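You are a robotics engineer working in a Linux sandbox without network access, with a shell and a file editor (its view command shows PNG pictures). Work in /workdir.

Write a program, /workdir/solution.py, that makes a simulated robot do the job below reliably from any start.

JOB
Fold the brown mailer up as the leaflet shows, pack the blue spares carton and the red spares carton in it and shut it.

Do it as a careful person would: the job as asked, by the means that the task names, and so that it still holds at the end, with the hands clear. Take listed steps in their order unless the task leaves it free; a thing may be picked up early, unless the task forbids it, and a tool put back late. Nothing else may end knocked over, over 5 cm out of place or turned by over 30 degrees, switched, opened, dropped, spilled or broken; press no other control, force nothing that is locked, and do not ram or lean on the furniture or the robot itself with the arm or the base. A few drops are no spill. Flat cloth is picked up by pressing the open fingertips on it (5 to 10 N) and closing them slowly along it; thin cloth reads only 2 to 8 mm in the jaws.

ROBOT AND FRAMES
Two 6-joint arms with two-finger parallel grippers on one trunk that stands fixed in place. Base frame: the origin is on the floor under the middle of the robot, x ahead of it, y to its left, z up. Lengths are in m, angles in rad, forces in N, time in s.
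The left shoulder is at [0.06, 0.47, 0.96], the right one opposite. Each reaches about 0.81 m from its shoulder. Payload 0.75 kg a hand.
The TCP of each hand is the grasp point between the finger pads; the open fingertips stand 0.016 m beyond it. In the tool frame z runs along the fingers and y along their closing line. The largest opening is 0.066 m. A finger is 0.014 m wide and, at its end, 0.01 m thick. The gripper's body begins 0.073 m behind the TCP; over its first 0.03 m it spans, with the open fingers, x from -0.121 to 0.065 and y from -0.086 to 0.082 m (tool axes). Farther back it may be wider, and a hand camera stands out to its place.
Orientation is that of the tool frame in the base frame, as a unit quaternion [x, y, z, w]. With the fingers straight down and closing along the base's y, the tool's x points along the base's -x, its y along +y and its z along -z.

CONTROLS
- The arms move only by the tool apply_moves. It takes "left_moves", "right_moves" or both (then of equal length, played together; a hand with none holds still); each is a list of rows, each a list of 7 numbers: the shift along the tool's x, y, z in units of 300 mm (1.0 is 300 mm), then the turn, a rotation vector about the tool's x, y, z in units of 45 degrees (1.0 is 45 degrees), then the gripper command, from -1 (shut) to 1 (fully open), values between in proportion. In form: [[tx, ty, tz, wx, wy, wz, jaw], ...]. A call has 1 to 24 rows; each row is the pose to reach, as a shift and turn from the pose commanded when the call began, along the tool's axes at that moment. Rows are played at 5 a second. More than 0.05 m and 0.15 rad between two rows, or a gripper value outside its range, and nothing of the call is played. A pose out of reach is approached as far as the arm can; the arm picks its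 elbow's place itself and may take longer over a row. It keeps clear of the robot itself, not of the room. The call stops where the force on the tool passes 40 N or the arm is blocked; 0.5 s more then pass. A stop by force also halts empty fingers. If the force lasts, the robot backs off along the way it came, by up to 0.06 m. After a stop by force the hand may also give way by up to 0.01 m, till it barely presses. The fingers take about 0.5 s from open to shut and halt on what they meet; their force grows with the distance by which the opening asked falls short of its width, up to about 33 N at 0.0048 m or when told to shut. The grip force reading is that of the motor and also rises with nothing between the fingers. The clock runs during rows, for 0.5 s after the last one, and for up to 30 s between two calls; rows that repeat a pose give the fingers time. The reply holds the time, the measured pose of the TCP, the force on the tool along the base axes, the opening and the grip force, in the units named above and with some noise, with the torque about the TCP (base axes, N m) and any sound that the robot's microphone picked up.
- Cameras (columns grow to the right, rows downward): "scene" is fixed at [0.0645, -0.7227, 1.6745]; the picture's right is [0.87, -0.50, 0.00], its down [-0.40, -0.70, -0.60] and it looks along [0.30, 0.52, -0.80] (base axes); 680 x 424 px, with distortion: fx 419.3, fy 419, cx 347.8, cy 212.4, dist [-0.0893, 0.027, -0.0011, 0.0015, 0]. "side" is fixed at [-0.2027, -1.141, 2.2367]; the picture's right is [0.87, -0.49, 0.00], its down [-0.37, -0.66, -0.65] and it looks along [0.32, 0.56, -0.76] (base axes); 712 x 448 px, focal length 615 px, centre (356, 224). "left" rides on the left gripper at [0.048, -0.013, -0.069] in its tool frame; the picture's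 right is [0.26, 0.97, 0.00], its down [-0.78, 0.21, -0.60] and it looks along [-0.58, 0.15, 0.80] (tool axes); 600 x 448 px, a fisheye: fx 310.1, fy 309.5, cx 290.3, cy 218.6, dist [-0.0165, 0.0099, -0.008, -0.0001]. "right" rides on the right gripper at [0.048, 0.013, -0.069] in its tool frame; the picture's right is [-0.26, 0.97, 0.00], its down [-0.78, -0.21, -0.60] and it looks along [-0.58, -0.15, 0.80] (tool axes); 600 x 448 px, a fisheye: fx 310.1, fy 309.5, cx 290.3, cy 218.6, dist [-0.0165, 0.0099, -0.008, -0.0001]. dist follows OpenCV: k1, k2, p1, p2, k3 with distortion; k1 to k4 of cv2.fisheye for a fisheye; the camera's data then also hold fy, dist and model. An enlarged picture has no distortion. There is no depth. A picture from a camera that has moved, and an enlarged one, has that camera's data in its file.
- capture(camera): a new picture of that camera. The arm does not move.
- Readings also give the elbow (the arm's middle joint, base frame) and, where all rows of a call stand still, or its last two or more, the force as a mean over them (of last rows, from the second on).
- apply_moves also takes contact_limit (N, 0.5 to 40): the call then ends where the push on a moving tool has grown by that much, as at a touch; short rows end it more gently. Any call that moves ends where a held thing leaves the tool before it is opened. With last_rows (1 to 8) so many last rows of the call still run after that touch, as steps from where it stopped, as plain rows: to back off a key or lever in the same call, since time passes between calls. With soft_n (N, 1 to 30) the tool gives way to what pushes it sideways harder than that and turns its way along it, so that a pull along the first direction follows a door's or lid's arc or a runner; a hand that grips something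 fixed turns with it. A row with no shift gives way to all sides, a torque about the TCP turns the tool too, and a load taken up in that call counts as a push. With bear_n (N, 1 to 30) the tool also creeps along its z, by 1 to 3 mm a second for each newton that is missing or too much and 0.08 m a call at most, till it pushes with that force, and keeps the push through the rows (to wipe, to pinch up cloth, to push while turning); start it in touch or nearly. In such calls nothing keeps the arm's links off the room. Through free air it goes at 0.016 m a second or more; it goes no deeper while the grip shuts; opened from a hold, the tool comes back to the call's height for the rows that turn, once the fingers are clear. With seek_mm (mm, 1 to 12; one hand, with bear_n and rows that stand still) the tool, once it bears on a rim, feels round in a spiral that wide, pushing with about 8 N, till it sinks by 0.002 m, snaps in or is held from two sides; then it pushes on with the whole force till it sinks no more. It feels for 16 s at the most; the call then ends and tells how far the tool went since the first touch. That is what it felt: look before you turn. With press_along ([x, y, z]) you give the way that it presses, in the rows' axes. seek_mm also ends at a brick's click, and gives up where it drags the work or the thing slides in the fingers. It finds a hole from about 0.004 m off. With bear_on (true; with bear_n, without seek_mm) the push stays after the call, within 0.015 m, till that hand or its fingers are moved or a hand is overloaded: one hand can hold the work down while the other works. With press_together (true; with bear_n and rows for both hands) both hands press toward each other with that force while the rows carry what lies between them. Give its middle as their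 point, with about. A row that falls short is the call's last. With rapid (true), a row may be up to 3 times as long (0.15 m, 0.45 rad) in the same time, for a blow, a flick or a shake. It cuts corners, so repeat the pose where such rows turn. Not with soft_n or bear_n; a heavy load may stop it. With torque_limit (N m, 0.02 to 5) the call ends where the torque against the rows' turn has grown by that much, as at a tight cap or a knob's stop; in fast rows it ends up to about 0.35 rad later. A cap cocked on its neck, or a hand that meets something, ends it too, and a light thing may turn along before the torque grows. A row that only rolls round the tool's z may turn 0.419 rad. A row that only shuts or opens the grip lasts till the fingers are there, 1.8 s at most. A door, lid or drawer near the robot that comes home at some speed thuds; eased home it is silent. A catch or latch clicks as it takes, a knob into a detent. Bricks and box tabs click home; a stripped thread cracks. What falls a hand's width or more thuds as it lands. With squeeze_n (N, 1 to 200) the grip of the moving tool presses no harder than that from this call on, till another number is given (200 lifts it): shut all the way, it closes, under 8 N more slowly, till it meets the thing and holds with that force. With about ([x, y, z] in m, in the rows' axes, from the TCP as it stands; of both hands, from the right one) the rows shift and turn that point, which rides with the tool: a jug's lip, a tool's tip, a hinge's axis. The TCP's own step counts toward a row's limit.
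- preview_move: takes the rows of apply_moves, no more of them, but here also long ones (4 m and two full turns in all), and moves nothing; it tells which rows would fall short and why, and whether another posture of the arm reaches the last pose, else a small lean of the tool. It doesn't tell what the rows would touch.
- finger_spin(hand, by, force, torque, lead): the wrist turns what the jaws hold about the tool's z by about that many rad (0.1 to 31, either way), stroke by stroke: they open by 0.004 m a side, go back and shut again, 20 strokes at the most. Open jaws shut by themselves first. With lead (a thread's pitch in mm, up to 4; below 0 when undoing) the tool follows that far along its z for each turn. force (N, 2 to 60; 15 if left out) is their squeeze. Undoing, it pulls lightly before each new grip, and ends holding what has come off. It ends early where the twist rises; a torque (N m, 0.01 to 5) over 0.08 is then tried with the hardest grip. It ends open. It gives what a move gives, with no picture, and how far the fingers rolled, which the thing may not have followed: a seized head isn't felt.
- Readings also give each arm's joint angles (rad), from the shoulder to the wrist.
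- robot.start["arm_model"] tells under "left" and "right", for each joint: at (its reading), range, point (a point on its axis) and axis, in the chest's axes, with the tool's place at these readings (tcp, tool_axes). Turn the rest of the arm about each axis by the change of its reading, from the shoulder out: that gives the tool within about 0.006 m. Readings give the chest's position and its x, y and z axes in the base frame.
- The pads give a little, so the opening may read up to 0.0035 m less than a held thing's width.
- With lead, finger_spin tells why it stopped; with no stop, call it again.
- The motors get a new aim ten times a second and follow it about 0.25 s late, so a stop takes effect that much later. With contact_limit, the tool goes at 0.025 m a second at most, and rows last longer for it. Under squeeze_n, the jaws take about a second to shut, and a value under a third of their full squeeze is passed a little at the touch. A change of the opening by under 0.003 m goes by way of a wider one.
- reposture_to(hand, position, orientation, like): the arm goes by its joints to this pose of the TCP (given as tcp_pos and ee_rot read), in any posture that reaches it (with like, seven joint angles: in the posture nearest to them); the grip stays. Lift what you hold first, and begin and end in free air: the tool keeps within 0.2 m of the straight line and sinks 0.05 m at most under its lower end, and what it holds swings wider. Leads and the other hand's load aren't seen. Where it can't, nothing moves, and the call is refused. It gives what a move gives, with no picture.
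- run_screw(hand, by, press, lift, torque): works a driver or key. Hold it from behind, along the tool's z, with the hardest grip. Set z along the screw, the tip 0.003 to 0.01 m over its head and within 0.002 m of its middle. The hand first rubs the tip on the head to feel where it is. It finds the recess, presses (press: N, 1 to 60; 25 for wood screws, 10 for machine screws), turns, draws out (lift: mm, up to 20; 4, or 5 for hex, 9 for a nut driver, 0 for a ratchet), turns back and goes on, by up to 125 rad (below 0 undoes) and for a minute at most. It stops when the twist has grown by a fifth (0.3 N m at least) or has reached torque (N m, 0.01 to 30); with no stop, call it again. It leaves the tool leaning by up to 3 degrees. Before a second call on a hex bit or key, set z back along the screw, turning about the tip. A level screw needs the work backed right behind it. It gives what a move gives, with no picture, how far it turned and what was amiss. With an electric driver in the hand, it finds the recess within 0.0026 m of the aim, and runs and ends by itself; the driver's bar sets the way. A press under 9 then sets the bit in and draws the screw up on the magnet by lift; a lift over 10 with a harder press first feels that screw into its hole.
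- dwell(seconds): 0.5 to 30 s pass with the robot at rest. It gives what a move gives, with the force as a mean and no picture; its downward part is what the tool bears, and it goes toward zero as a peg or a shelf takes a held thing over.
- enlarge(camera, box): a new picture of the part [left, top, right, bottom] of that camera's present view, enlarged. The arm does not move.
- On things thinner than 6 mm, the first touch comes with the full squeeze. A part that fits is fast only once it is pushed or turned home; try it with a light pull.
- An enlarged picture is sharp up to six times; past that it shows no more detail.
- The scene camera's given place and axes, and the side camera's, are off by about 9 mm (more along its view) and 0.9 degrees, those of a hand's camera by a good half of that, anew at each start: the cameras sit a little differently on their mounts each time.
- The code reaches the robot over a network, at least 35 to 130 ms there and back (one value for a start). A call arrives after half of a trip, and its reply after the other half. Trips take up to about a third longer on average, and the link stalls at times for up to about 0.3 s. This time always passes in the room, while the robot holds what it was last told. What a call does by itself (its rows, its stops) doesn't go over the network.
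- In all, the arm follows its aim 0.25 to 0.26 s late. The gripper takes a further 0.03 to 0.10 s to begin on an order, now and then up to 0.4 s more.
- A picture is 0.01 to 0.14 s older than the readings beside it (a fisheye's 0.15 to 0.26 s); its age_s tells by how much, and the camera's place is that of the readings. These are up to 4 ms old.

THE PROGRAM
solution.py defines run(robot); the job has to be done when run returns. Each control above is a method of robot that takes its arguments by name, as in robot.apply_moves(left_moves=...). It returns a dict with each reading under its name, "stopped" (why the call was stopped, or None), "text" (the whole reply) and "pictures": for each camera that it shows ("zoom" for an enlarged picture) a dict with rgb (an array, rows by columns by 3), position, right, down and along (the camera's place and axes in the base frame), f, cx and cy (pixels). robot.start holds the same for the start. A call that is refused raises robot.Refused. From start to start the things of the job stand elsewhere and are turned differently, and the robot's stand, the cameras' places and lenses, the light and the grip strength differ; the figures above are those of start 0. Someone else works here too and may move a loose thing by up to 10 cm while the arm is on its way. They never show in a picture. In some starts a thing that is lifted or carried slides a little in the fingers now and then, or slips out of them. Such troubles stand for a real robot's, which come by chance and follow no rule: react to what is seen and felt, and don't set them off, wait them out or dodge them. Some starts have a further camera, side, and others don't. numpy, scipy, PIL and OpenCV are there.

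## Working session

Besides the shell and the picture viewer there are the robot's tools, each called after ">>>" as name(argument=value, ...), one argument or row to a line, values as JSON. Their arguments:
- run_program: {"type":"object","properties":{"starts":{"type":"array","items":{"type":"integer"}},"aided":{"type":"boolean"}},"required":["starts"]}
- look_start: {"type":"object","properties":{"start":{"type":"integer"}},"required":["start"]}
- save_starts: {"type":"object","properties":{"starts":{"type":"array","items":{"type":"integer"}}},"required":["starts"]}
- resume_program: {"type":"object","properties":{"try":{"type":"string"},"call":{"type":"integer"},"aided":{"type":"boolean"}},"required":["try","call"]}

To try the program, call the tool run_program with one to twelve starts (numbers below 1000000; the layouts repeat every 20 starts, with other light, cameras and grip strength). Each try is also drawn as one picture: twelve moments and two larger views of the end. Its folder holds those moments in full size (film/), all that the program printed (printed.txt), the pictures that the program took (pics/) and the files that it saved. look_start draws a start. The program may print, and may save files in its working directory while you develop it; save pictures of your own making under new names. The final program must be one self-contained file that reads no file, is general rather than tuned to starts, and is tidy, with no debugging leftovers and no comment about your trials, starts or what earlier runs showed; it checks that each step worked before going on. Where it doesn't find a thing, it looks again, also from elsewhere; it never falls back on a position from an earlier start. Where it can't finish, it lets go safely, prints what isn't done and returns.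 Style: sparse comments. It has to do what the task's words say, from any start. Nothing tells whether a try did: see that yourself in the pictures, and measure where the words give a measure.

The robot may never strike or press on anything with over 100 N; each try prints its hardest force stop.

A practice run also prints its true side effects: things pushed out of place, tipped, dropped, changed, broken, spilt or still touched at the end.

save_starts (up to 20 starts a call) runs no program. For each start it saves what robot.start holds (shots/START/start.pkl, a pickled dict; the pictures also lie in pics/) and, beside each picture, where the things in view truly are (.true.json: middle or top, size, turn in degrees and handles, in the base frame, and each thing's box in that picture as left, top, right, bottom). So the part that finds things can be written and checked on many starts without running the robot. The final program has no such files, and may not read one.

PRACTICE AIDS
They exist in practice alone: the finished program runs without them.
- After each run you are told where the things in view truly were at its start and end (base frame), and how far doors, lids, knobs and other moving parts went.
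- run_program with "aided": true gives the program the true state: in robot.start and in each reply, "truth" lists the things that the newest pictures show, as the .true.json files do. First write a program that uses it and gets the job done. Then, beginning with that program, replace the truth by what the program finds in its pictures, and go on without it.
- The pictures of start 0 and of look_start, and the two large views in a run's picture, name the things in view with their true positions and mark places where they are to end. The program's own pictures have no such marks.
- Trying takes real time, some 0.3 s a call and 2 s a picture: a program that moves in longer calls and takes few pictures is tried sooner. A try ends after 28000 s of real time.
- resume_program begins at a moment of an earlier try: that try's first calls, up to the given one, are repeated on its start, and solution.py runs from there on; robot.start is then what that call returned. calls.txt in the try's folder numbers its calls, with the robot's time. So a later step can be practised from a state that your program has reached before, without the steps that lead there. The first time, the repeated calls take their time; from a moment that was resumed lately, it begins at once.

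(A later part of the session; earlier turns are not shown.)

```bash
cd /workdir; ls; ls dev | head -100; wc -l src/*; diff -r src src_ctx13b
```

```text
dev
final_075.py
pics
runs
shots
solution.py
src
src_ctx10a
src_ctx11a
src_ctx12a
src_ctx13a
src_ctx13b
src_ctx6
src_ctx7a
src_ctx9a
src_ctx9b
start0
v
all.py
dry.py
dry2.py
e1.py
e2.py
e3.py
e4.py
ed.py
ends.py
f.py
fin.sh
first.py
geom.py
grip.py
h.py
l.sh
lib0.py
lib1.py
lib2.py
ll.sh
m.py
mk.sh
mont.py
moved.py
rect.py
s.sh
ss.py
t1.py
t10.py
t11.py
t12.py
t13.py
t14.py
t15.py
t16.py
t17.py
t18.py
t19.py
t2.py
t20.py
t21.py
t22.py
t23.py
t24.py
t25.py
t26.py
t27.py
t3.py
t30.py
t31.py
t32.py
t33.py
t34.py
t35.py
t36.py
t4.py
t42.py
t43.py
t44.py
t5.py
t6.py
t7.py
t8.py
t9.py
vv.py
x1.py
x2.py
x3.py
x4.py
x5.py
x6.py
x7.py
x8.py
x9.py
y1.py
y2.py
y3.py
y4.py
z1.py
   120 src/a_base.py
   284 src/b_arm.py
   129 src/c_model.py
   280 src/d_sight.py
   149 src/e_job.py
   472 src/f_fold.py
   184 src/g_pack.py
   425 src/h_run.py
  2043 total
diff -r src/a_base.py src_ctx13b/a_base.py
9d8
< from functools import partial
diff -r src/f_fold.py src_ctx13b/f_fold.py
268,269c268,269
<     def right_wall(self, wall, side, v=82):
<         """Pushes a wall that leans out upright again, and props it till the hand leaves."""
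---
>     def right_wall(self, wall, side):
>         """Pushes a wall that leans out upright again."""
274c274
<             spot = np.array([end * 51.5, side * v, 1.5]) + 34 * way(angle) + (4 + gap) * way(angle - 90)
---
>             spot = np.array([end * 51.5, side * 82, 1.5]) + 34 * way(angle) + (4 + gap) * way(angle - 90)
277c277
<         stands = min(float(self.angle(wall)), 76)
---
>         stands = float(self.angle(wall))
281c281
<         self.way_out[side] = [point(80, 0)._replace(step=3), point(75, 0, 8), *self.way_out[side]]
---
>         self.move({side: [point(80, 0)._replace(step=3), point(75, 0, 8)]})
306,320d305
<     def astride_side(self, side, z, lean, width, force=3, outer=90):
<         """Jaws astride a side wall that stands at the angle `outer`, the inner fingertip z mm up along it."""
<         crease, R = np.array([0, side * 93.3, 1.5]), turn(side * U * np.radians(outer - 90))
<         spot = np.array([-14, side * (95 - max(width, 10) / 2), z - sind(lean) * width / 2])
<         return self.at(*(crease + R @ (spot - crease)), R @ stance(180, 10, -lean * side), width / 33 - 1, 3, -force * Z)
< 
<     def raise_side(self, side):
<         """Stands up a side wall that has sprung back with its inner wall hooked inward; False if the jaws land on an end wall."""
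<         way = [self.astride_side(side, 52, np.interp(outer, [55, 90], [6, 14]), 42, 0, outer)
<                for outer in np.r_[self.angle(('outer', side)) - 8:90:5, 90]]
<         self.move({side: self.way_in(side, *(way[0]._replace(tip=backed(way[0].tip, mm), step=20) for mm in (120, 30))) + way + way[-1:]})
<         self.trace(side, 'raised', True)
<         self.way_out[side] = [self.rise(side, 80)]
<         return self.where(side)[2] < 56
< 
323,326c308,310
<         def stroke(width):
<             self.move({side: [grip(26, 0, 14)] * 4 + [grip(26, 0, width)] * 2 + [grip(13, 0, width, 4 + 4 * (10.5 - width))] * 5})
<             self.trace(side, 'pinch', True)
<             return self.clicks > clicks
---
>         def grip(z, lean, width, force=3):
>             return self.at(-14, side * (95 - max(width, 10) / 2), z - sind(lean) * width / 2, stance(180, 10, -lean * side),
>                            width / 33 - 1, 3, -force * Z)
328c312
<         grip, clicks = partial(self.astride_side, side), self.clicks
---
>         clicks = self.clicks
331,337c315,319
<         if not any(map(stroke, (10.5, 9.5))):
<             # While the back wall leans out, its ear keeps the tab above the slot.
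<             self.move({side: [grip(13, 0, 14)] * 3 + [grip(3, 0, 14, 14)]})
<             self.right_wall('back', -side, 76)
<             self.trace(side, 'propped')
<             any(map(stroke, (10.5, 9.5, 8.8, 8)))
<             self.go_home(-side)
---
>         for width in (10.5, 9.5, 8.8, 8):
>             self.move({side: [grip(26, 0, 14)] * 4 + [grip(26, 0, width)] * 2 + [grip(13, 0, width, 4 + 4 * (10.5 - width))] * 5})
>             self.trace(side, 'pinch', True)
>             if self.clicks > clicks:
>                 break
diff -r src/h_run.py src_ctx13b/h_run.py
267,269c267,268
<             astride = self.raise_side(side) if self.angle(top, inner).sum() > 75 else self.roll_side(side)
<             sprung = {top: 40, inner: 66} if astride else {top: 15, inner: 25}
<             self.hold, self.angles = None, self.angles | sprung | {outer: 52}
---
>             astride = self.roll_side(side)
>             self.hold = None
281,282c280,281
<                 self.angles |= sprung
<                 self.look(*SIDES, unsure={top: (0, 90), inner: (0, 100)})
---
>                 self.angles |= {top: 55 if astride else 15, inner: 25}
>                 self.look(*SIDES, unsure={top: (0, 90), inner: (0, 80)})
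```

```bash
cd /workdir; cat src/a_base.py src/b_arm.py src/c_model.py
```

```text
"""Fold the mailer as its leaflet shows, pack the two spares cartons and shut it.

Places on the mailer are (u, v, z) in mm: u from the middle of its base toward the lid,
v to the left, z up from the table. Angles of creases are in degrees, 0 when flat.
"""
import re
from collections import namedtuple
from contextlib import suppress
from functools import partial

import cv2
import numpy as np
from scipy.ndimage import map_coordinates
from scipy.optimize import least_squares
from scipy.spatial import cKDTree
from scipy.spatial.transform import Rotation

LEFT, RIGHT = 1, -1
SIDES = (LEFT, RIGHT)
NAME = {LEFT: 'left', RIGHT: 'right'}
OPEN, SHUT = 1.0, -1.0


class Failed(Exception):
    """A step that could not be done."""


class Stopped(Failed):
    """A move that could not be made, or was cut short; the step may be tried again."""


# ---------------------------------------------------------------- geometry

def unit(v):
    v = np.asarray(v, float)
    return v / np.linalg.norm(v, axis=-1, keepdims=True)


def turn(vector):
    return cv2.Rodrigues(np.asarray(vector, float))[0]


def turn_of(R):
    return Rotation.from_matrix(R).as_rotvec()


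def pose(R=None, p=(0, 0, 0)):
    T = np.eye(4)
    if R is not None:
        T[:3, :3] = R
    T[:3, 3] = p
    return T


def inverse(T):
    return pose(T[:3, :3].T, -T[:3, :3].T @ T[:3, 3])


def carry(T, points):
    return np.asarray(points, float) @ T[:3, :3].T + T[:3, 3]


def nudge(six):
    return pose(turn(six[3:]), six[:3])


def between(A, B):
    """The shift and turn from pose A to pose B, in A's axes."""
    D = inverse(A) @ B
    return np.r_[D[:3, 3], turn_of(D[:3, :3])]


def flat_pose(x, y, yaw, z):
    return pose(turn([0, 0, yaw]), [x, y, z])


def wrap(angle):
    return (angle + np.pi) % (2 * np.pi) - np.pi


def apart(start, goal):
    """The shift and turn from one (x, y, yaw) to another."""
    return np.r_[(goal - start)[:2], wrap(goal[2] - start[2])]


def near(a, b, mm, degrees):
    return np.linalg.norm(apart(a, b)[:2]) < mm / 1000 and abs(apart(a, b)[2]) < np.radians(degrees)


def raised(tip, mm):
    return pose(p=(0, 0, mm / 1000)) @ tip


def backed(tip, mm):
    """The pose drawn back along the fingers, which keeps their aim in the camera's view, and then raised."""
    return raised(tip @ pose(p=(0, 0, -min(mm, 60) / 1000)), max(mm - 60, 0))


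def sind(degrees):
    return np.sin(np.radians(degrees))


def cosd(degrees):
    return np.cos(np.radians(degrees))


def stance(facing, ahead=0.0, left=0.0):
    """Tool axes for fingers that point down, but `ahead` degrees toward +x and `left` toward +y.

    The hand's camera looks toward the compass angle `facing`; the jaws close across that.
    """
    upright = turn([0, 0, np.radians(facing)]) @ np.diag([-1.0, 1.0, -1.0])
    return turn(np.radians([left, -ahead, 0])) @ upright


def on_top(point, R):
    """The pose of shut fingertips whose lower edge rests on a point."""
    return pose(R, point + 0.007 * np.tanh(6 * R[2, 0]) * R[:, 0])


# ---------------------------------------------------------------- the arms

JOINTS = [0, 1, 3, 4, 5, 6]
TO_TIP = pose(p=(0, 0, 0.016))
ROW_UNITS = np.repeat([0.3, np.pi / 4], 3)
# A joint at rest lies off its command by a sag and by friction, both growing with the weight it bears.
SAG = np.radians([0, 0.149, 0.147, 0.77, 0.3, 0])
FRICTION = np.radians([0.27, 0.12, 0.10, 0.21, 0.12, 0.38])
LOAD_FRICTION = np.radians([0, 0.084, 0.095, 0, 0, 0])
STRAIGHTEST = 0.55
STIFFNESS = np.array([55, 220, 240, 55, 120, 40])
# In mm from the fingertips: boxes round the rail, wrist and cameras; a finger's half width and thickness by stretches.
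BODY = np.array([[(-32, -86, -116), (32, 86, -89)], [(-36, -35, -231), (36, 35, -89)],
                 [(-121, -24, -151), (-30, 24, -104)], [(38, -22, -108), (65, 22, -82)]])
FINGER = [(7, 10, -16, 0), (11, 14, -36, -16), (17, 21, -58, -36), (25, 28, -89, -58)]
HULL = np.vstack([low + (high - low) * np.mgrid[0:1:5j, 0:1:7j, 0:1:4j].reshape(3, -1).T for low, high in BODY]) / 1000
# The robot's own bench lies behind and below these.
BENCH_FRONT, BENCH_TOP = 0.19, 0.85

# Where the fingertips are to go, the jaw command (None keeps it), mm a row, and the force to exert there.
# With no step the arm goes by its joints.
Waypoint = namedtuple('Waypoint', 'tip jaw step push', defaults=(None, None, 30, (0, 0, 0)))


def hand_gap(tip, width, points):
    """How many mm a hand, its jaws that many mm open, keeps from these points."""
    fingers = [[(-x, -width / 2 - y, low), (x, width / 2 + y, high)] for x, y, low, high in FINGER]
    boxes, local = np.vstack([BODY, fingers])[:, :, None], carry(inverse(tip), points) * 1000
    return np.linalg.norm(np.maximum(np.maximum(boxes[:, 0] - local, local - boxes[:, 1]), 0), axis=2).min()


class Arm:
    """One arm: its kinematics, what has been learnt of its errors, and what it was last told."""

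    def __init__(self, start, side):
        self.side, self.name = side, NAME[side]
        model = start['arm_model'][self.name]
        chest = np.array(start['chest position'])
        self.at = np.array(model['at'])[JOINTS]
        self.limits = np.array(model['range'])[JOINTS]
        self.points = np.array(model['point'])[JOINTS] + chest
        self.axes = unit(np.array(model['axis'])[JOINTS])
        axes = Rotation.from_matrix(np.array(model['tool_axes']).T).as_matrix()
        self.tool = pose(axes, np.array(model['tcp']) + chest)
        self.shoulder = self.points[1]
        self.wrist = carry(inverse(self.tool @ TO_TIP), self.points[4])
        self.span = np.linalg.norm(self.chain(np.r_[self.at[:2], STRAIGHTEST, self.at[3:]])[1][4] - self.shoulder)
        self.offsets = np.zeros(6)
        self.mount = np.zeros(6)
        self.read(start)
        self.jaw = float(np.clip(self.width / 0.033 - 1, -1, 1))
        self.rebase()

    def chain(self, q):
        """The tool's pose, and a point on each joint's axis with that axis."""
        R, t, points, axes = np.eye(3), np.zeros(3), [], []
        for point, axis, angle in zip(self.points, self.axes, q - self.at):
            points.append(R @ point + t)
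            axes.append(R @ axis)
            Q = turn(axis * angle)
            t, R = t + R @ (point - Q @ point), R @ Q
        return pose(R, t) @ self.tool, np.array(points), np.array(axes)

    def forward(self, q):
        return self.chain(q)[0]

    def load(self, q):
        """The torque that the arm's own weight puts on each joint."""
        T, points, axes = self.chain(q)
        masses = [(2, (points[1] + points[2]) / 2, 0.8), (3, (points[2] + points[4]) / 2, 0.85),
                  (6, carry(T, [-0.01, 0, -0.11]), 0.9)]
        return sum(-9.8 * mass * np.cross(axes, middle - points)[:, 2] * (np.arange(6) < count)
                   for count, middle, mass in masses)

    def solve(self, tip, q):
        """Joint readings near q that put the fingertips at this pose, and how far they miss.

        The tool leans a little off rather than the elbow straightening or the forearm rolling far.
        """
        q = np.array(q, float)
        for _ in range(60):
            T, points, axes = self.chain(q + self.offsets)
            T = T @ TO_TIP
            error = np.r_[tip[:3, 3] - T[:3, 3], 0.04 * turn_of(tip[:3, :3] @ T[:3, :3].T)]
            ease = np.diag([0, 0, 0.05 * (q[2] < STRAIGHTEST), 0.003, 0, 0])
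            J = np.vstack([np.hstack([np.cross(axes, T[:3, 3] - points), 0.04 * axes]).T, ease])
            step = np.linalg.solve(J.T @ J + 2e-6 * np.eye(6), J.T @ np.r_[error, ease @ ([0, 0, STRAIGHTEST, 0, 0, 0] - q)])
            step *= min(1.0, 0.3 / (np.abs(step).max() + 1e-12))
            q = np.clip(q + step, self.limits[:, 0] + 0.03, self.limits[:, 1] - 0.03)
            if np.abs(step).max() < 1e-4:
                break
        return q, np.linalg.norm(error * np.repeat([1, 0.3], 3))

    def posture(self, tip):
        """Joint readings for this pose with the elbow up and the forearm least rolled, or None."""
        heading = np.arctan2(*(tip[:2, 3] - self.shoulder[:2])[::-1])
        found = [self.solve(tip, [heading, 0.6, 1.2, 0, 1.1, roll]) for roll in (-2.1, 0, 2.1)] + [self.solve(tip, self.q)]
        found = [q for q, miss in found if miss < 0.002 and abs(q[3]) < 2.3 and q[4] > 0]
        return min(found, key=lambda q: abs(q[3]) + 0.1 * abs(q[5]), default=None)

    def has_room(self, tip):
        """Whether a pose is within the arm's length and clear of the robot's bench."""
        body = np.vstack([carry(tip, HULL), tip[:3, 3] - [0.015, 0, 0]])
        return (np.linalg.norm(carry(tip, self.wrist) - self.shoulder) < self.span
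                and not np.any((body[:, 0] < BENCH_FRONT) & (body[:, 2] < BENCH_TOP)))

    def digs_in(self, path):
        """Whether pads that slide along this path would jam, as they do going outward from close to the shoulder."""
        away = (path[0] - self.shoulder)[:2]
        return unit((path[-1] - path[0])[:2] + 1e-9) @ away > 2.5 * away @ away

    def reaches(self, *tips):
        """Whether the hand can go through these poses in one posture."""
        q = self.posture(tips[0]) if all(map(self.has_room, tips)) else None
        for tip in tips:
            if q is None:
                return False
            q, miss = self.solve(tip, q)
            if miss > 0.0012 or q[2] < STRAIGHTEST + 0.02:
                return False
        return True

    def read(self, reply):
        key = self.name + '_'
        self.joints = np.array(reply[key + 'joint angles'])[JOINTS]
        self.reading = pose(Rotation.from_quat(reply[key + 'ee_rot']).as_matrix(), reply[key + 'tcp_pos'])
        self.width = reply[key + 'width']
        self.force = np.array(reply[key + 'ft_force'])

    def corrected(self, reading, joints):
        return self.forward(joints + self.offsets) @ inverse(self.forward(joints)) @ reading

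    @property
    def tip(self):
        return self.corrected(self.reading, self.joints) @ TO_TIP

    def forget_plan(self):
        self.aim, self.q, self.lead, self.push = self.tip, self.joints, np.zeros(6), np.zeros(3)

    def rebase(self):
        self.forget_plan()
        self.sent, self.astray = self.reading, True

    def command(self, q):
        """The pose to ask for, so that the soft joints come to rest at q while exerting self.push."""
        T, points, axes = self.chain(q)
        load = self.load(q)
        effort = np.cross(axes, (T @ TO_TIP)[:3, 3] - points) @ self.push
        friction = FRICTION + LOAD_FRICTION * np.abs(load)
        self.lead = np.clip(self.lead + 4 * (q - self.q) / friction, -1, 1)
        self.q = q
        return self.forward(q - SAG * load + friction * self.lead + effort / STIFFNESS)

    def above(self, tip, height):
        """The pose raised to a height, and drawn in toward the shoulder as far as that needs."""
        away = unit((tip[:3, 3] - self.shoulder) * [1, 1, 0])
        poses = (pose(p=[0, 0, max(height - tip[2, 3], 0)] - away * back) @ tip for back in (0, 0.02, 0.04, 0.06))
        return next((T for T in poses if self.posture(T) is not None), tip)

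    def swing(self, tip, things):
        """Rows by the joints; they go over the top where the hand would brush one of these points."""
        start, goal = self.q, self.posture(tip)
        if goal is None:
            raise Stopped('a pose is out of reach of the %s arm' % self.name)
        path = [self.forward(q + self.offsets) @ TO_TIP for q in np.linspace(start, goal, 16)]
        if things is not None:
            gaps, top = [hand_gap(T, 66, things) for T in path], things[:, 2].max() + 0.03
            if min(gaps) < min(15, gaps[0] - 2, gaps[-1] - 2):
                return self.plan([Waypoint(self.above(self.aim, top)), Waypoint(self.above(tip, top), step=None), Waypoint(tip)])
        longest = max(max(np.linalg.norm(between(A, B).reshape(2, 3), axis=1) / [0.036, 0.12])
                      for A, B in zip(path, path[1:]))
        self.aim, self.push = tip, np.zeros(3)
        return [(self.command(q), self.jaw) for q in np.linspace(start, goal, int(15 * longest) + 2)[1:]]

    def plan(self, way, things=None):
        rows = []
        for goal, jaw, step, push in way:
            self.jaw = self.jaw if jaw is None else jaw
            if step is None:
                rows += self.swing(goal, things)
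                continue
            start, six = self.aim, between(self.aim, self.aim if goal is None else goal)
            pushed, more = self.push, np.array(push) - self.push
            count = int(np.ceil(max(np.linalg.norm(six[:3]) * 1000 / step, np.linalg.norm(six[3:]) / 0.11,
                                    np.linalg.norm(more * [1, 1, 0.4]) / 2, 1) - 1e-6))
            for k in range(1, count + 1):
                self.aim, self.push = start @ nudge(six * k / count), pushed + more * k / count
                q, miss = self.solve(self.aim, self.q)
                if miss > 0.002:
                    raise Stopped('a pose is out of reach of the %s arm' % self.name)
                rows.append((self.command(q), self.jaw))
        return rows

    def rows(self, way, things):
        """Cuts a list of waypoints into rows of (command, jaw)."""
        rows, short = self.plan(way, things), []
        for (A, _), (B, jaw) in zip([(self.sent, None)] + rows, rows):
            six = between(A, B)
            count = int(max(np.linalg.norm(six.reshape(2, 3), axis=1) / [0.048, 0.143])) + 1
            short += [(A @ nudge(six * k / count), jaw) for k in range(1, count + 1)]
        return short


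class Hands:
    """Moves the two arms by the true places of their fingertips."""

    def __init__(self, robot):
        self.robot = robot
        self.arm = {side: Arm(robot.start, side) for side in SIDES}
        self.clicks = 0

    def call(self, control, **arguments):
        try:
            reply = getattr(self.robot, control)(**arguments)
        except self.robot.Refused as why:
            raise Stopped('the robot refused: %s' % why) from why
        self.clicks += len(re.findall(r'heard:.*click', reply['text']))
        return reply

    def take(self, reply):
        self.reply = reply
        for arm in self.arm.values():
            arm.read(reply)
            arm.astray |= bool(reply['stopped'])

    def play(self, rows, carrying):
        """Plays rows for one or both arms; False if the call was cut short.

        Card that slides between the fingers also ends a call; unless something is carried, the rows go on.
        """
        length, first = max(len(r) for r in rows.values()), 0
        while first < length:
            parts = {side: [path[min(k, len(path) - 1)] for k in range(first, min(length, first + 24))]
                     for side, path in rows.items()}
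            moves = {NAME[side] + '_moves': [[*(between(self.arm[side].sent, T) / ROW_UNITS).tolist(), float(jaw)]
                                             for T, jaw in part] for side, part in parts.items()}
            self.take(self.call('apply_moves', **moves))
            slid = re.search(r'row (\d+).*held thing left', self.reply['text'])
            if slid and not carrying:
                done = int(slid.group(1))
                for side, arm in sorted(self.arm.items(), key=lambda item: item[0] not in rows):
                    self.send(side, parts[side][done - 1][0] if side in rows else arm.sent, arm.joints)
                first += max(done - 1, 1)
            elif self.reply['stopped'] or any('out of reach' in key for key in self.reply):
                for side, arm in self.arm.items():
                    if side in rows:
                        arm.rebase()
                    else:
                        self.send(side, arm.sent, arm.joints)
                return False
            else:
                for side, part in parts.items():
                    self.arm[side].sent = part[-1][0]
                first += 24
        return True

    def send(self, side, T, like):
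        """Goes to a commanded pose by the joints, which also settles what the arm was last told."""
        for _ in range(3):
            self.take(self.call('reposture_to', hand=NAME[side], position=T[:3, 3].tolist(),
                                orientation=Rotation.from_matrix(T[:3, :3]).as_quat().tolist(), like=np.insert(like, 2, 0).tolist()))
            if 'held thing left' not in self.reply['text']:
                break
        self.arm[side].sent = T

    def move(self, ways, carrying=False, things=None):
        played = self.play({side: self.arm[side].rows(way, things) for side, way in ways.items()}, carrying)
        if not played and not carrying:
            raise Stopped('a move was cut short')
        return played

    def jump(self, side, tip):
        arm = self.arm[side]
        q, miss = arm.solve(tip, arm.q)
        if miss > 0.002:
            raise Stopped('a pose is out of reach of the %s arm' % arm.name)
        arm.push = np.zeros(3)
        self.send(side, arm.command(q), q)
        arm.aim, arm.astray = tip, False
        if self.reply['stopped']:
            arm.rebase()
            raise Stopped('the %s arm was stopped on its way' % arm.name)


# ---------------------------------------------------------------- the mailer's shape

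CARD = 0.003
CARTONS = {'blue': np.array([56, 40, 17]), 'red': np.array([50, 36, 17])}
WHITE_BAND = [(0, 0), (1, 0), (1, 0.38), (0, 0.38)]
BLACK_TEXT = [(0.15, 0.11), (0.85, 0.11), (0.85, 0.26), (0.15, 0.26)]
LETTERING = [(0.11, 0.55), (0.89, 0.55), (0.89, 0.75), (0.11, 0.75)]


def mirrored(half):
    return half + [(u, -v) for u, v in half[::-1] if v]


def cut_panels():
    """Each panel's name, parent, direction from its crease, the crease's place, and outline."""
    ear = [(55, 90), (106.5, 90), (106, 111.5), (91, 137.5), (59.5, 137.5), (55, 133)]
    notch = [(-98.5, 0), (-99.9, 5.2), (-103.7, 9.1), (-109, 10.5)]
    tuck = [(209.4, 78.2), (240, 78.2), (248, 76.7), (255, 72.2), (259.5, 65.7), (261, 57.8)]
    panels = [
        ('base', None, None, 0, mirrored([(-51.5, 93.3), (51.5, 93.3)])),
        ('front', 'base', (-1, 0), 51.5, mirrored(notch + [(-109, 90.5), (-51.5, 90.5)])),
        ('back', 'base', (1, 0), 51.5, mirrored([(51.5, 90.5), (109.6, 90.5)])),
        ('lid', 'back', (1, 0), 109.6, mirrored([(109.6, 83), (209.4, 83)])),
        ('tuck', 'lid', (1, 0), 209.4, mirrored(tuck))]
    for side in SIDES:
        for name, parent, crease, outline in [
                ('front ear', 'front', 90, [(-u, v) for u, v in ear]),
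                ('back ear', 'back', 90, ear),
                ('outer', 'base', 93.3, [(-53, 93.3), (53, 93.3), (53, 151.1), (-53, 151.1)]),
                ('top', ('outer', side), 151.1, [(-48.5, 151.1), (48.5, 151.1), (48.2, 158), (-48.2, 158)]),
                ('inner', ('top', side), 158, [(-48.2, 158), (48.2, 158), (45.5, 214), (9.5, 214), (7.5, 217.6),
                                               (-7.5, 217.6), (-9.5, 214), (-45.5, 214)]),
                ('wing', 'lid', 82, [(113, 82), (202.8, 82), (186, 131.5), (155, 131.5), (137, 120.5),
                                     (123.5, 108), (116, 96.6)])]:
            panels.append(((name, side), parent, (0, side), crease, [(u, v * side) for u, v in outline]))
    return panels


class Pattern:
    """The flat pattern as a map of panels, with points along every panel's edges and inside it."""

    def __init__(self):
        self.panels = cut_panels()
        self.names = [panel[0] for panel in self.panels]
        self.map = np.full((1200, 1200), -1, np.int16)
        for k, panel in enumerate(self.panels):
            cv2.fillPoly(self.map, [np.round(np.array(panel[4]) * 2 + 600).astype(np.int32)], k)
        points, normals, owners = [], [], []
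        for k, panel in enumerate(self.panels):
            corners = np.array(panel[4], float)
            sense = np.sign(cv2.contourArea(corners.astype(np.float32), True))
            for a, b in zip(corners, np.roll(corners, -1, 0)):
                length = np.linalg.norm(b - a)
                for s in np.linspace(2, length - 2, int(length / 4) + 1) if length > 7 else []:
                    points.append([*(a + (b - a) * s / length) / 1000, 0])
                    normals.append(np.array([b[1] - a[1], a[0] - b[0], 0]) * sense / length)
                    owners.append(k)
        self.points, self.normals, self.owners = np.array(points), np.array(normals), np.array(owners)
        self.cut = self.panel_at(self.points + self.normals * 0.0012) < 0

    def panel_at(self, points):
        index = np.clip(np.round(points[..., :2] * 2000 + 600), 0, 1199).astype(int)
        return self.map[index[..., 1], index[..., 0]]

    def fold(self, base, angles):
        """The poses of all panels, for the base's pose on the table and the creases' angles."""
        poses = {None: base @ pose(p=(0, 0, CARD / 2))}
        for name, parent, way, crease, _ in self.panels:
            poses[name] = poses[parent]
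            if angles.get(name):
                R = turn(np.array([way[1], -way[0], 0]) * np.radians(angles[name]))
                pivot = np.array([*way, 0]) * crease / 1000
                poses[name] = poses[parent] @ pose(R, pivot - R @ pivot)
        return np.array([poses[name] for name in self.names])

    def skin(self, poses, spacing=0.008):
        """Points all over the folded card."""
        flat = np.mgrid[-0.108:0.262:spacing, -0.216:0.217:spacing, 0:1].reshape(3, -1).T
        owners = self.panel_at(flat)
        T = poses[owners[owners >= 0]]
        return np.einsum('nij,nj->ni', T[:, :3, :3], flat[owners >= 0]) + T[:, :3, 3]

    def first_hit(self, poses, eye, points):
        """For rays from the eye through the points: the panel met first, and at what share of the way."""
        R, t = poses[:, :3, :3], poses[:, :3, 3]
        origin = np.einsum('kji,kj->ki', R, eye - t)
        rays = (points - eye) @ R
        share = -origin[:, None, 2] / np.where(np.abs(rays[..., 2]) < 1e-9, 1e-9, rays[..., 2])
        own = self.panel_at(origin[:, None] + rays * share[..., None]) == np.arange(len(poses))[:, None]
        share = np.where(own & (share > 0), share, np.inf)
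        return np.where(np.isfinite(share.min(0)), share.argmin(0), -1), share.min(0)

    def edge_places(self, poses, index, faces):
        T = poses[self.owners[index]]
        return np.einsum('nij,nj->ni', T[:, :3, :3], self.points[index] + faces[:, None] * [0, 0, CARD / 2]) + T[:, :3, 3]

    def family(self, name):
        """The numbers of a panel and of all that hang on it."""
        names = [name]
        for panel in self.panels:
            if panel[1] in names:
                names.append(panel[0])
        return [self.names.index(name) for name in names]

    def visible_edges(self, poses, eye, focal, panels=None):
        """The edge points that show: index, face, whether card lies behind, place, way out, way along."""
        index = np.flatnonzero(np.isin(self.owners, range(len(poses)) if panels is None else panels))
        R = poses[self.owners[index], :3, :3]
        out, up = np.einsum('nij,nj->ni', R, self.normals[index]), R[:, :, 2]
        ray = eye - self.edge_places(poses, index, np.zeros(len(index)))
        distance = np.linalg.norm(ray, axis=1)
        facing, cut = (ray * up).sum(1) / distance, self.cut[index]
        band = cut * (ray * out).sum(1) / distance * CARD * focal / distance
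        lying = np.abs(up[:, 2]) > 0.8
        far = (band > 0) & ~lying
        P = self.edge_places(poses, index, np.sign(facing) * np.where(far, -1, 1))
        inside = self.first_hit(poses, eye, P - out * 0.002)[1]
        behind, outside = self.first_hit(poses, eye, P + out * 0.004)
        free = (np.minimum(inside, outside) > 1 - 0.006 / distance) & (np.abs(facing) > 0.15 * lying)
        on_card = (behind >= 0) & ~(lying & (band > 1.2))
        use = free & ((behind < 0) | np.where(on_card, cut & (outside > 1 + 0.008 / distance), True))
        faces = np.sign(facing) * np.where(far & (on_card | (out[:, 2] > 0.6)), -1, 1)
        P = self.edge_places(poses, index, faces)
        return index[use], faces[use], on_card[use], P[use], unit(out + up * (faces * ~lying * (band <= 0) - np.sign(facing) * far)[:, None])[use], np.cross(up, out)[use]


PATTERN = Pattern()
```

```bash
cd /workdir; cat src/e_job.py; sed -n 1,240p src/f_fold.py
```

```text
# ---------------------------------------------------------------- finding the mailer, and the arms' own errors

MIDDLE = 55
TABLE_GUESS = 0.74


class Bench(Hands):
    """Knows where the mailer is and keeps the arms calibrated against it."""

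    def __init__(self, robot):
        super().__init__(robot)
        self.table = TABLE_GUESS
        self.place = None
        self.angles = {}
        self.locked = set()
        self.sights = []
        self.views = []
        self.places = []

    @property
    def base(self):
        return flat_pose(*self.place, self.table)

    @property
    def poses(self):
        return PATTERN.fold(self.base, self.angles)

    def at(self, u, v, z, R, jaw=None, step=30, push=(0, 0, 0)):
        """A waypoint given on the mailer."""
        return Waypoint(self.base @ pose(R, np.array([u, v, z]) / 1000), jaw, step, self.base[:3, :3] @ push)

    def where(self, side):
        """The fingertips' (u, v, z)."""
        return (inverse(self.base) @ self.arm[side].tip)[:3, 3] * 1000

    def rise(self, side, mm, jaw=None, step=30):
        """A waypoint straight above the hand's present aim."""
        return Waypoint(raised(self.arm[side].aim, mm), jaw, step)

    def capture(self, camera):
        return Sight(self.call('capture', camera=camera)['pictures'][camera])

    def see(self, side):
        arm = self.arm[side]
        sight = self.capture(arm.name)
        sight.pose = arm.corrected(sight.given, arm.joints) @ nudge(arm.mount)
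        return sight

    def observe(self, *sides, unsure={}):
        """Brings the mailer's place and angles up to date; False if the pictures do not show it well."""
        self.sights = [self.see(side) for side in sides]
        shape, self.share = Shape(self.place, self.table, self.angles, self.locked).follow(self.sights, unsure)
        if self.share > 0.5:
            self.place, self.angles = shape.place, shape.angles
        return self.share > 0.5

    def stand_by(self, side, middle, height, facing=0, ahead=0, left=0, out=0.16):
        """A reachable pose on the hand's own side of a place on the table, its camera turned that way."""
        arm = self.arm[side]
        spot = np.array([np.clip(middle[0] - 0.08, 0.26, 0.36), middle[1] + side * out])
        away = spot - arm.shoulder[:2]
        spot = arm.shoulder[:2] + unit(away) * np.clip(np.linalg.norm(away), 0.3, 0.53)
        heading = np.degrees(np.arctan2(*(middle - spot)[::-1]))
        R = turn([0, 0, np.radians(heading)]) @ stance(facing, ahead, left * side)
        return pose(R, [*spot, self.table + height])

    def find_blank(self):
        sights = [Sight(picture) for picture in self.robot.start['pictures'].values()]
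        for side in SIDES:
            self.jump(side, self.stand_by(side, np.array([0.42, 0.05]), 0.27, out=0.2))
        for y in (0.05, 0.25, -0.15, None):
            for sight in sorted(sights, key=lambda s: s.lens.get('model') == 'fisheye'):
                place = seek_blank(sight, self.table, np.radians(np.arange(0, 360, 6)))
                if camera_over_blank(sight, place, self.table):
                    self.place = place
                    return
            if y is not None:
                self.move({s: [Waypoint(self.stand_by(s, np.array([0.42, y]), 0.27, out=0.2), OPEN)] for s in SIDES})
                sights = [self.see(side) for side in SIDES] + [self.capture('scene')]
        raise Failed('the flat mailer was not found')

    def note_view(self, side):
        """Takes a picture of the flat blank for the calibration."""
        arm, sight = self.arm[side], self.see(side)
        for yaws in (self.place[2] + np.radians([-8, -4, 0, 4, 8]), np.radians(np.arange(0, 360, 6))):
            place = seek_blank(sight, self.table, yaws)
            found = camera_over_blank(sight, place, self.table)
            if found:
                cover = np.linalg.inv(found[1]) * 4 + np.diag([0.0005] * 3 + [0.002] * 3) ** 2
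                self.views.append(dict(side=side, joints=arm.joints, given=sight.given, seen=found[0],
                                       weight=np.linalg.inv(np.linalg.cholesky(cover)), epoch=len(self.places) - 1))
                return

    def adjust(self):
        """Fits joint offsets, camera mounts, the table's height and the blank's places to all views."""
        def unpack(x):
            for side, part in zip(SIDES, (x[:12], x[12:24])):
                self.arm[side].offsets, self.arm[side].mount = part[:6], part[6:]
            self.table = TABLE_GUESS + x[24]
            self.places = list(x[25:].reshape(-1, 3))

        def errors():
            for view in self.views:
                arm = self.arm[view['side']]
                camera = arm.corrected(view['given'], view['joints']) @ nudge(arm.mount)
                yield view['weight'] @ between(flat_pose(*self.places[view['epoch']], self.table) @ view['seen'], camera)

        def misfit(x):
            unpack(x)
            robust = [e / (1 + e @ e / 50) ** 0.4 for e in errors()]
            return np.concatenate(robust + [(x - prior) / spread])

        spread = np.r_[([0.015, 0.015, 0.02, 0.04, 0.04, 0.04] + [0.004] * 3 + [0.007] * 3) * 2, 0.003,
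                       [0.3] * (3 * len(self.places))]
        prior = np.r_[np.zeros(25), np.ravel(self.places)]
        start = np.r_[np.ravel([[self.arm[s].offsets, self.arm[s].mount] for s in SIDES]),
                      self.table - TABLE_GUESS, np.ravel(self.places)]
        unpack(least_squares(misfit, start, x_scale=np.minimum(spread, 0.03), max_nfev=25).x)
        self.place = self.places[-1].copy()
        for arm in self.arm.values():
            arm.aim = arm.forward(arm.q + arm.offsets) @ TO_TIP
        return [np.linalg.norm(e) for e in errors()]

    def survey(self, looks):
        """Looks at the flat blank with both hands from several poses; False if the views disagree."""
        self.places.append(self.place.copy())
        first = len(self.views)
        middle = carry(self.base, [MIDDLE / 1000, 0, 0])[:2]
        for look in looks:
            self.move({side: [Waypoint(self.stand_by(side, middle, *look), OPEN), Waypoint()] for side in SIDES})
            for side in SIDES:
                self.note_view(side)
        errors = self.adjust()
        good = [view for view, e in zip(self.views, errors) if e < 10]
        counts = [sum(view['side'] == side and view['epoch'] == len(self.places) - 1 for view in good) for side in SIDES]
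        self.views = good if min(counts) >= 0.7 * len(looks) else self.views[:first]
        return len(self.views) > first

    def calibrate(self):
        looks = [(0.24, 0, -10, 0), (0.16, 45, 0, -15), (0.10, 20, 20, 20), (0.17, -40, 5, 25),
                 (0.11, -25, -22, -5), (0.08, -45, 15, -25), (0.12, 40, -15, 15)]
        for _ in range(3):
            if self.survey(looks):
                return
            sight = self.capture('scene')
            place = seek_blank(sight, self.table, np.radians(np.arange(0, 360, 6)))
            if camera_over_blank(sight, place, self.table):
                self.place = place
        raise Failed('the hand cameras could not be calibrated on the flat mailer')


# ---------------------------------------------------------------- folding

U, V, Z = np.eye(3)
TAPER = 15


def links(hinge, out, lengths, angles, up=Z):
    """The end of a row of panels that lie along `out` when flat, and the last one's angle."""
    total = np.cumsum(angles)
    return hinge + np.dot(lengths, np.outer(cosd(total), out) + np.outer(sind(total), up)), total[-1]


def lid_links(angles, reach=209.5):
    lengths = np.diff(np.minimum([0, 58.1, 157.9, 209.5], reach))
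    return links(np.array([51.5, 0, 1.5]), U, lengths, np.where(lengths > 0, angles, 0))


def side_links(side, angles, u=0.0, reach=120.7):
    lengths = np.diff(np.minimum([0, 57.8, 64.7, 120.7], reach))
    return links(np.array([u, side * 93.3, 1.5]), side * V, lengths, np.where(lengths > 0, angles, 0))


def lid_axes(slope):
    """For the lid at this angle to the table: its crease's place, its way up, its outward normal, and its turn."""
    R = turn(-V * np.radians(slope - 90))
    return np.array([51, 0, 59.6]), R @ Z, R @ U, R


class Folder(Bench):
    """The strokes that fold the mailer."""

    def __init__(self, robot):
        super().__init__(robot)
        self.way_out = {side: [] for side in SIDES}

    def move(self, ways, carrying=False):
        return super().move(ways, carrying, None if self.place is None else PATTERN.skin(self.poses))

    def angle(self, *names):
        return np.array([self.angles.get(name, 0.0) for name in names]).squeeze()

    def home(self, side):
        """From here a hand sees the whole mailer and can turn above it."""
        yaw, shoulder = wrap(self.place[2]), self.arm[side].shoulder
        frame = flat_pose(*self.place[:2], np.clip(yaw, -0.35, 0.35), self.table)
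        spot = carry(frame, [-0.02, side * np.interp(abs(yaw), [0.4, 0.75], [0.2, 0.23]), 0.175])
        spot[0] = max(spot[0], 0.3)
        away = (spot - shoulder)[:2]
        spot[:2] = shoulder[:2] + unit(away) * min(np.linalg.norm(away), 0.56)
        return Waypoint(pose(frame[:3, :3] @ stance(-90 * side), spot), OPEN, None)

    def way_in(self, side, *way):
        """These waypoints, the first reached by the joints; they are kept to leave by."""
        self.way_out[side] = [point._replace(jaw=None, push=(0, 0, 0), step=25) for point in way[::-1]]
        return [way[0]._replace(step=None), *way[1:]]

    def leave(self, side):
        way, self.way_out[side] = self.way_out[side], []
        return [Waypoint(), *way, self.home(side), Waypoint(), Waypoint()]

    def go_home(self, *sides):
        self.move({side: self.leave(side) for side in sides})
        for side in sides:
            if self.arm[side].astray:
                self.jump(side, self.home(side).tip)

    def pad_stance(self, side, path, things, width=0):
        """The handiest tool axes for pressing along a path, clear of the things given for each of its points; or None.

        The tool leans only along its x, so that the pads bear and not the fingers' smooth backs.
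        """
        arm = self.arm[side]
        heading = np.degrees(np.arctan2(*max((path - arm.shoulder)[:, 1::-1], key=np.linalg.norm)))
        choices = [(abs(lean) / 12 + abs(facing - heading * np.clip(lean / 30, 0, 1)) / 60, facing, lean)
                   for facing in heading + np.arange(-150, 151, 15) for lean in range(-20, 51, 10)]
        stops = [(0, 120), (0, 60), *((k, 0) for k in range(len(path))), (-1, 60), (-1, 120)]
        for _, facing, lean in sorted(choices):
            R = turn([0, 0, np.radians(facing)]) @ stance(0, lean)
            tips = [backed(on_top(path[k], R), mm) for k, mm in stops]
            if (all(arm.has_room(tip) and hand_gap(tip, width * (mm > 0), things[k]) > 12 for tip, (k, mm) in zip(tips, stops))
                    and arm.reaches(*tips)):
                return R
        return None

    def press_along(self, paths, stances, force):
        """Sets the pads down at the start of each hand's path, slides them along it and lifts them off.

        A hand that goes farther than the other, or toward its shoulder, slips sooner and so presses harder.
        """
        tips = {side: [on_top(point, stances[side]) for point in path] for side, path in paths.items()}
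        longest, down = max(np.linalg.norm(path[-1] - path[0]) for path in paths.values()) + 1e-6, {}
        for side, path in paths.items():
            share, outward = (path[-1] - path[0]) / longest, unit((path.mean(0) - self.arm[side].shoulder) * [1, 1, 0])
            down[side] = -force * (0.5 + 0.5 * np.linalg.norm(share) - 0.4 * share @ outward) * Z
        self.move({side: [Waypoint(raised(way[0], 10), SHUT, 20), Waypoint(way[0], step=4)] + [Waypoint(push=down[side])] * 2
                   for side, way in tips.items()})
        self.move({side: [Waypoint(B, push=max(-0.35 * down[side][2], 2) * unit((B - A)[:3, 3] + 1e-9) + down[side])
                          for A, B in zip(way, way[1:])] + [Waypoint(push=down[side])] for side, way in tips.items()})
        self.trace(RIGHT if RIGHT in paths else LEFT, 'slid', True)
        self.way_out |= {side: [Waypoint(backed(way[-1], 120))] for side, way in tips.items()}
        self.move({side: [self.rise(side, 0), self.rise(side, 12, step=4), Waypoint(backed(way[-1], 60))] for side, way in tips.items()})

    def press(self, side, u, v, R, force, height=0):
        """The way to press the fingertips on level card."""
        z = height + 4 + np.abs(R[2, :2]) @ [7, 9]
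        above = self.at(u - 110 * R[0, 2], v - 110 * R[1, 2] + 30 * side * np.cos(self.place[2]), height + 130, R, SHUT)
        way = self.way_in(side, above, self.at(u, v, z + 12, R, step=25))
        return way + [self.at(u, v, z, R, step=4), self.at(u, v, z, R, push=(0, 0, -force))]

    def hold_middle(self, side):
        return self.press(side, -5, -5, stance(43, 18, 17), 20)

    def hold_rear(self, side):
        return self.press(side, 32, 0, stance(90, -8, -22), 22)

    def hold_side(self, side, force=15):
        return self.press(side, 0, side * 184, stance(90 * side, 0, -14 * side), force)

    def touch(self, point, normal, R, push, width=0, step=30):
        """A fingertip's leading corner at a point of the card whose outward normal is given.

        With a width the jaws stand that far open, and its sign picks the finger along the tool's y.
        """
        x, y = np.tanh(6 * normal @ R)[:2]
        across = 4.5 * y - width / 2 - 4.5 * np.sign(width) if width else 9 * y
        return self.at(*(point + R @ [7 * x, across, 0]), R, abs(width) / 33 - 1, step, push)

    def behind(self, edge, angle, out, overlap, R, across=0.0, along=0.0, gap=0.0, width=0):
        """A fingertip `overlap` mm past a flap's edge, against its outside, with forces across and along it.

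        While the flap is flatter than the finger's face, its edge lies on that face. A width above 0
        uses the outer finger's pad, one below 0 the inner finger's back.
        """
        face = max(angle, np.degrees(np.arctan2(-R[2, 2], -R[:, 2] @ out)) + TAPER * (width <= 0))
        way = lambda a: cosd(a) * out + sind(a) * Z
        point = edge + 1.5 * way(angle - 90) - overlap * way(face) + gap * out
        push = across * way(angle + 90) - along * way(angle)
        return self.touch(point, way(face - 90), R, push, width * np.sign(out @ R[:, 1]))

    def bite(self, side, edge, angle, out, R, most, width=0):
        """Sets a finger down just outside a flap's edge, on the table if that is low; gives how far it reaches under it."""
        overlap = min(edge[2] - 1.5 - 10 * abs(R[:, 2] @ out) - 7 * abs(R[2, 0]), most)
        start = self.behind(edge, angle, out, overlap, R, gap=7, width=width)
        above = [start._replace(tip=raised(start.tip, z)) for z in (max(110 - edge[2], 50), overlap + 11)]
        down = [start._replace(push=(0, 0, -2.0))] * (2 if overlap < 5 else 0)
        self.move({side: self.way_in(side, above[0]) + [above[1], start._replace(step=4)] + down})
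        return overlap

    def stroke(self, side, way, back):
        """Plays a stroke whose first waypoint makes the touch, then eases back and keeps the way out."""
        down = self.arm[side].push
        touch = way[0]._replace(push=way[0].push + down)
        self.move({side: [way[0]._replace(step=3, push=down), touch, touch]})
        self.trace(side, 'touch')
        self.move({side: [*way, way[-1]]})
        self.trace(side, 'stroke', True)
        self.move({side: back})
        self.way_out[side] = [self.rise(side, max(50, 130 - self.where(side)[2]))]

    def lift_lid(self):
        """Lifts the tuck's edge, so that the back wall keeps an angle."""
        rest = self.angle('back', 'lid', 'tuck')
        edge = lambda more: lid_links(rest + [more, np.interp(more, [0, 12, 30], [0, 13, 20]), min(more / 3, 5)])
        lean = lambda angle: stance(-90, np.interp(angle, [40, 85], [1.5, -15]), np.interp(angle, [40, 85], [0, -12]))
        overlap = self.bite(LEFT, edge(0)[0] + 40 * V, edge(0)[1], U, lean(edge(0)[1]), 15)

        def point(more, force, gap=0):
            spot, angle = edge(more)
            along = np.interp(angle, [25, 75], [4 if overlap < 5 else 2.5, 1])
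            return self.behind(spot + 40 * V, angle, U, overlap, lean(angle), 1.2 * force * min(more / 10, 1), force * along, gap)

        mores = np.r_[0, 0.5, 2:12:2, 12:58 - rest[0]:3]
        low = max(0.6 * (rest[0] + mores[-1]) - 12 - rest[0], 4)
        self.stroke(LEFT, [point(more, 1) for more in mores],
                    [point(more, 0.4) for more in np.arange(mores[-2], low, -6)] + [point(low, 0, 22)._replace(step=8)])

    def fold_back(self, most, wait=0):
        """Pushes the back wall over past upright; the finger slides down to it once the tuck's edge has left its side."""
        rest = self.angle('back', 'lid', 'tuck')

        def point(angle, force, gap=0.0):
            overlap = np.interp(angle, [75, 87, 125], [30, 42, 161])
            R = stance(0, -np.interp(angle, [20, 50, 70, 115, 160], [0, 20, 30, 20, 0]), -np.interp(angle, [20, 50], [12, 8]))
            angles = np.r_[angle, rest[1:] + force * np.interp(overlap, [30, 150], [10, 0]) * np.array([1, 0.2])]
            across = force * np.interp(angle, [125, 155], [140, 360]) / (209.5 - overlap)
            if angle < 66:
                return self.behind(*lid_links(angles), U, overlap, R, across, force * np.interp(angle, [20, 50], [1.5, 0.4]), gap)
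            return self.behind(*lid_links(angles, 209.5 - overlap), U, 0, R, across)

        first = point(rest[0], 0, 14)
        self.move({LEFT: self.way_in(LEFT, first._replace(tip=raised(first.tip, 80))) + [first]})
        self.move({LEFT: [point(rest[0], 0)] + [point(a, 1) for a in np.r_[rest[0] + 8:most:5, [most] * (2 + 5 * wait)]]})
        self.trace(LEFT, 'fold back', True)
        self.move({LEFT: [point(a, 0.5 * (a > 95)) for a in np.arange(most - 6, 62, -7)]})
        self.way_out[LEFT] = [self.rise(LEFT, 60)]

    def lift_front(self):
        rest, R = float(self.angle('front')), stance(-90, -1.5, 0)
        edge = lambda angle: links(np.array([-51.5, -43, 1.5]), -U, [57.5], [angle])
        overlap = self.bite(RIGHT, *edge(rest), -U, R, 10)

        def point(angle, force, gap=0):
            along = np.interp(angle, [20, 65], [6, 2.5])
            return self.behind(*edge(angle), -U, overlap, R, 2.4 * force * min((angle - rest) / 15, 1), force * along, gap)

        self.stroke(RIGHT, [point(angle, 1) for angle in np.r_[rest, rest + 3:72:5]],
                    [point(angle, 0.4) for angle in (60, 50, 40)] + [point(30, 0, 10)])

    def fold_front(self, most, wait=0):
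        """Pushes the lifted front wall over past upright with a pad."""
        rest = float(self.angle('front'))
        edge = lambda angle: links(np.array([-51.5, -66, 1.5]), -U, [57.5], [angle])
        lean = lambda angle: stance(-90, np.interp(angle, [60, 140], [4, 12]), 14)
        width = lambda angle: np.interp(angle, [30, 90], [66, 26])
        overlap = self.bite(RIGHT, *edge(rest), -U, lean(rest), 14, width(rest))

        def point(angle, force, gap=0):
            across = min((angle - rest) / 15, 1) * np.interp(angle, [125, 145], [175, 230]) / (57.5 - overlap * (angle > 90))
            along = np.interp(angle, [25, 75], [4, 0])
            return self.behind(*edge(angle), -U, overlap, lean(angle), force * across, force * along, gap, width(angle))

        low = 0.6 * most - 14
        self.stroke(RIGHT, [point(angle, 1) for angle in np.r_[rest, rest + 3:most:5, most]] + [point(most, 1)] * (5 * wait),
                    [point(angle, 0.5 * (angle > low + 20)) for angle in np.arange(most - 6, low, -8)] + [point(low, 0, 10)])

    def lift_side(self, side):
        """Lifts a side wall's edge, so that a finger can get behind it."""
        rest, R = self.angle(('outer', side), ('top', side), ('inner', side)), stance(180, 0, 1.5 * side)
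        edge = lambda more: side_links(side, rest + [more, np.interp(more, [0, 12, 30], [0, 10, 16]), np.interp(more, [0, 12, 30], [0, 9, 13])], -22)
        overlap = self.bite(side, *edge(0), side * V, R, 15)

        def point(more, force, gap=0):
            spot, angle = edge(more)
            along = np.interp(angle, [25, 75], [4 if overlap < 5 else 2.5, 1])
            return self.behind(spot, angle, side * V, overlap, R, force * min(more / 10, 1), force * along, gap)

        mores = np.r_[0, 1, 3:12:3, 12:48 - rest[0]:4]
        self.stroke(side, [point(more, 1) for more in mores],
```

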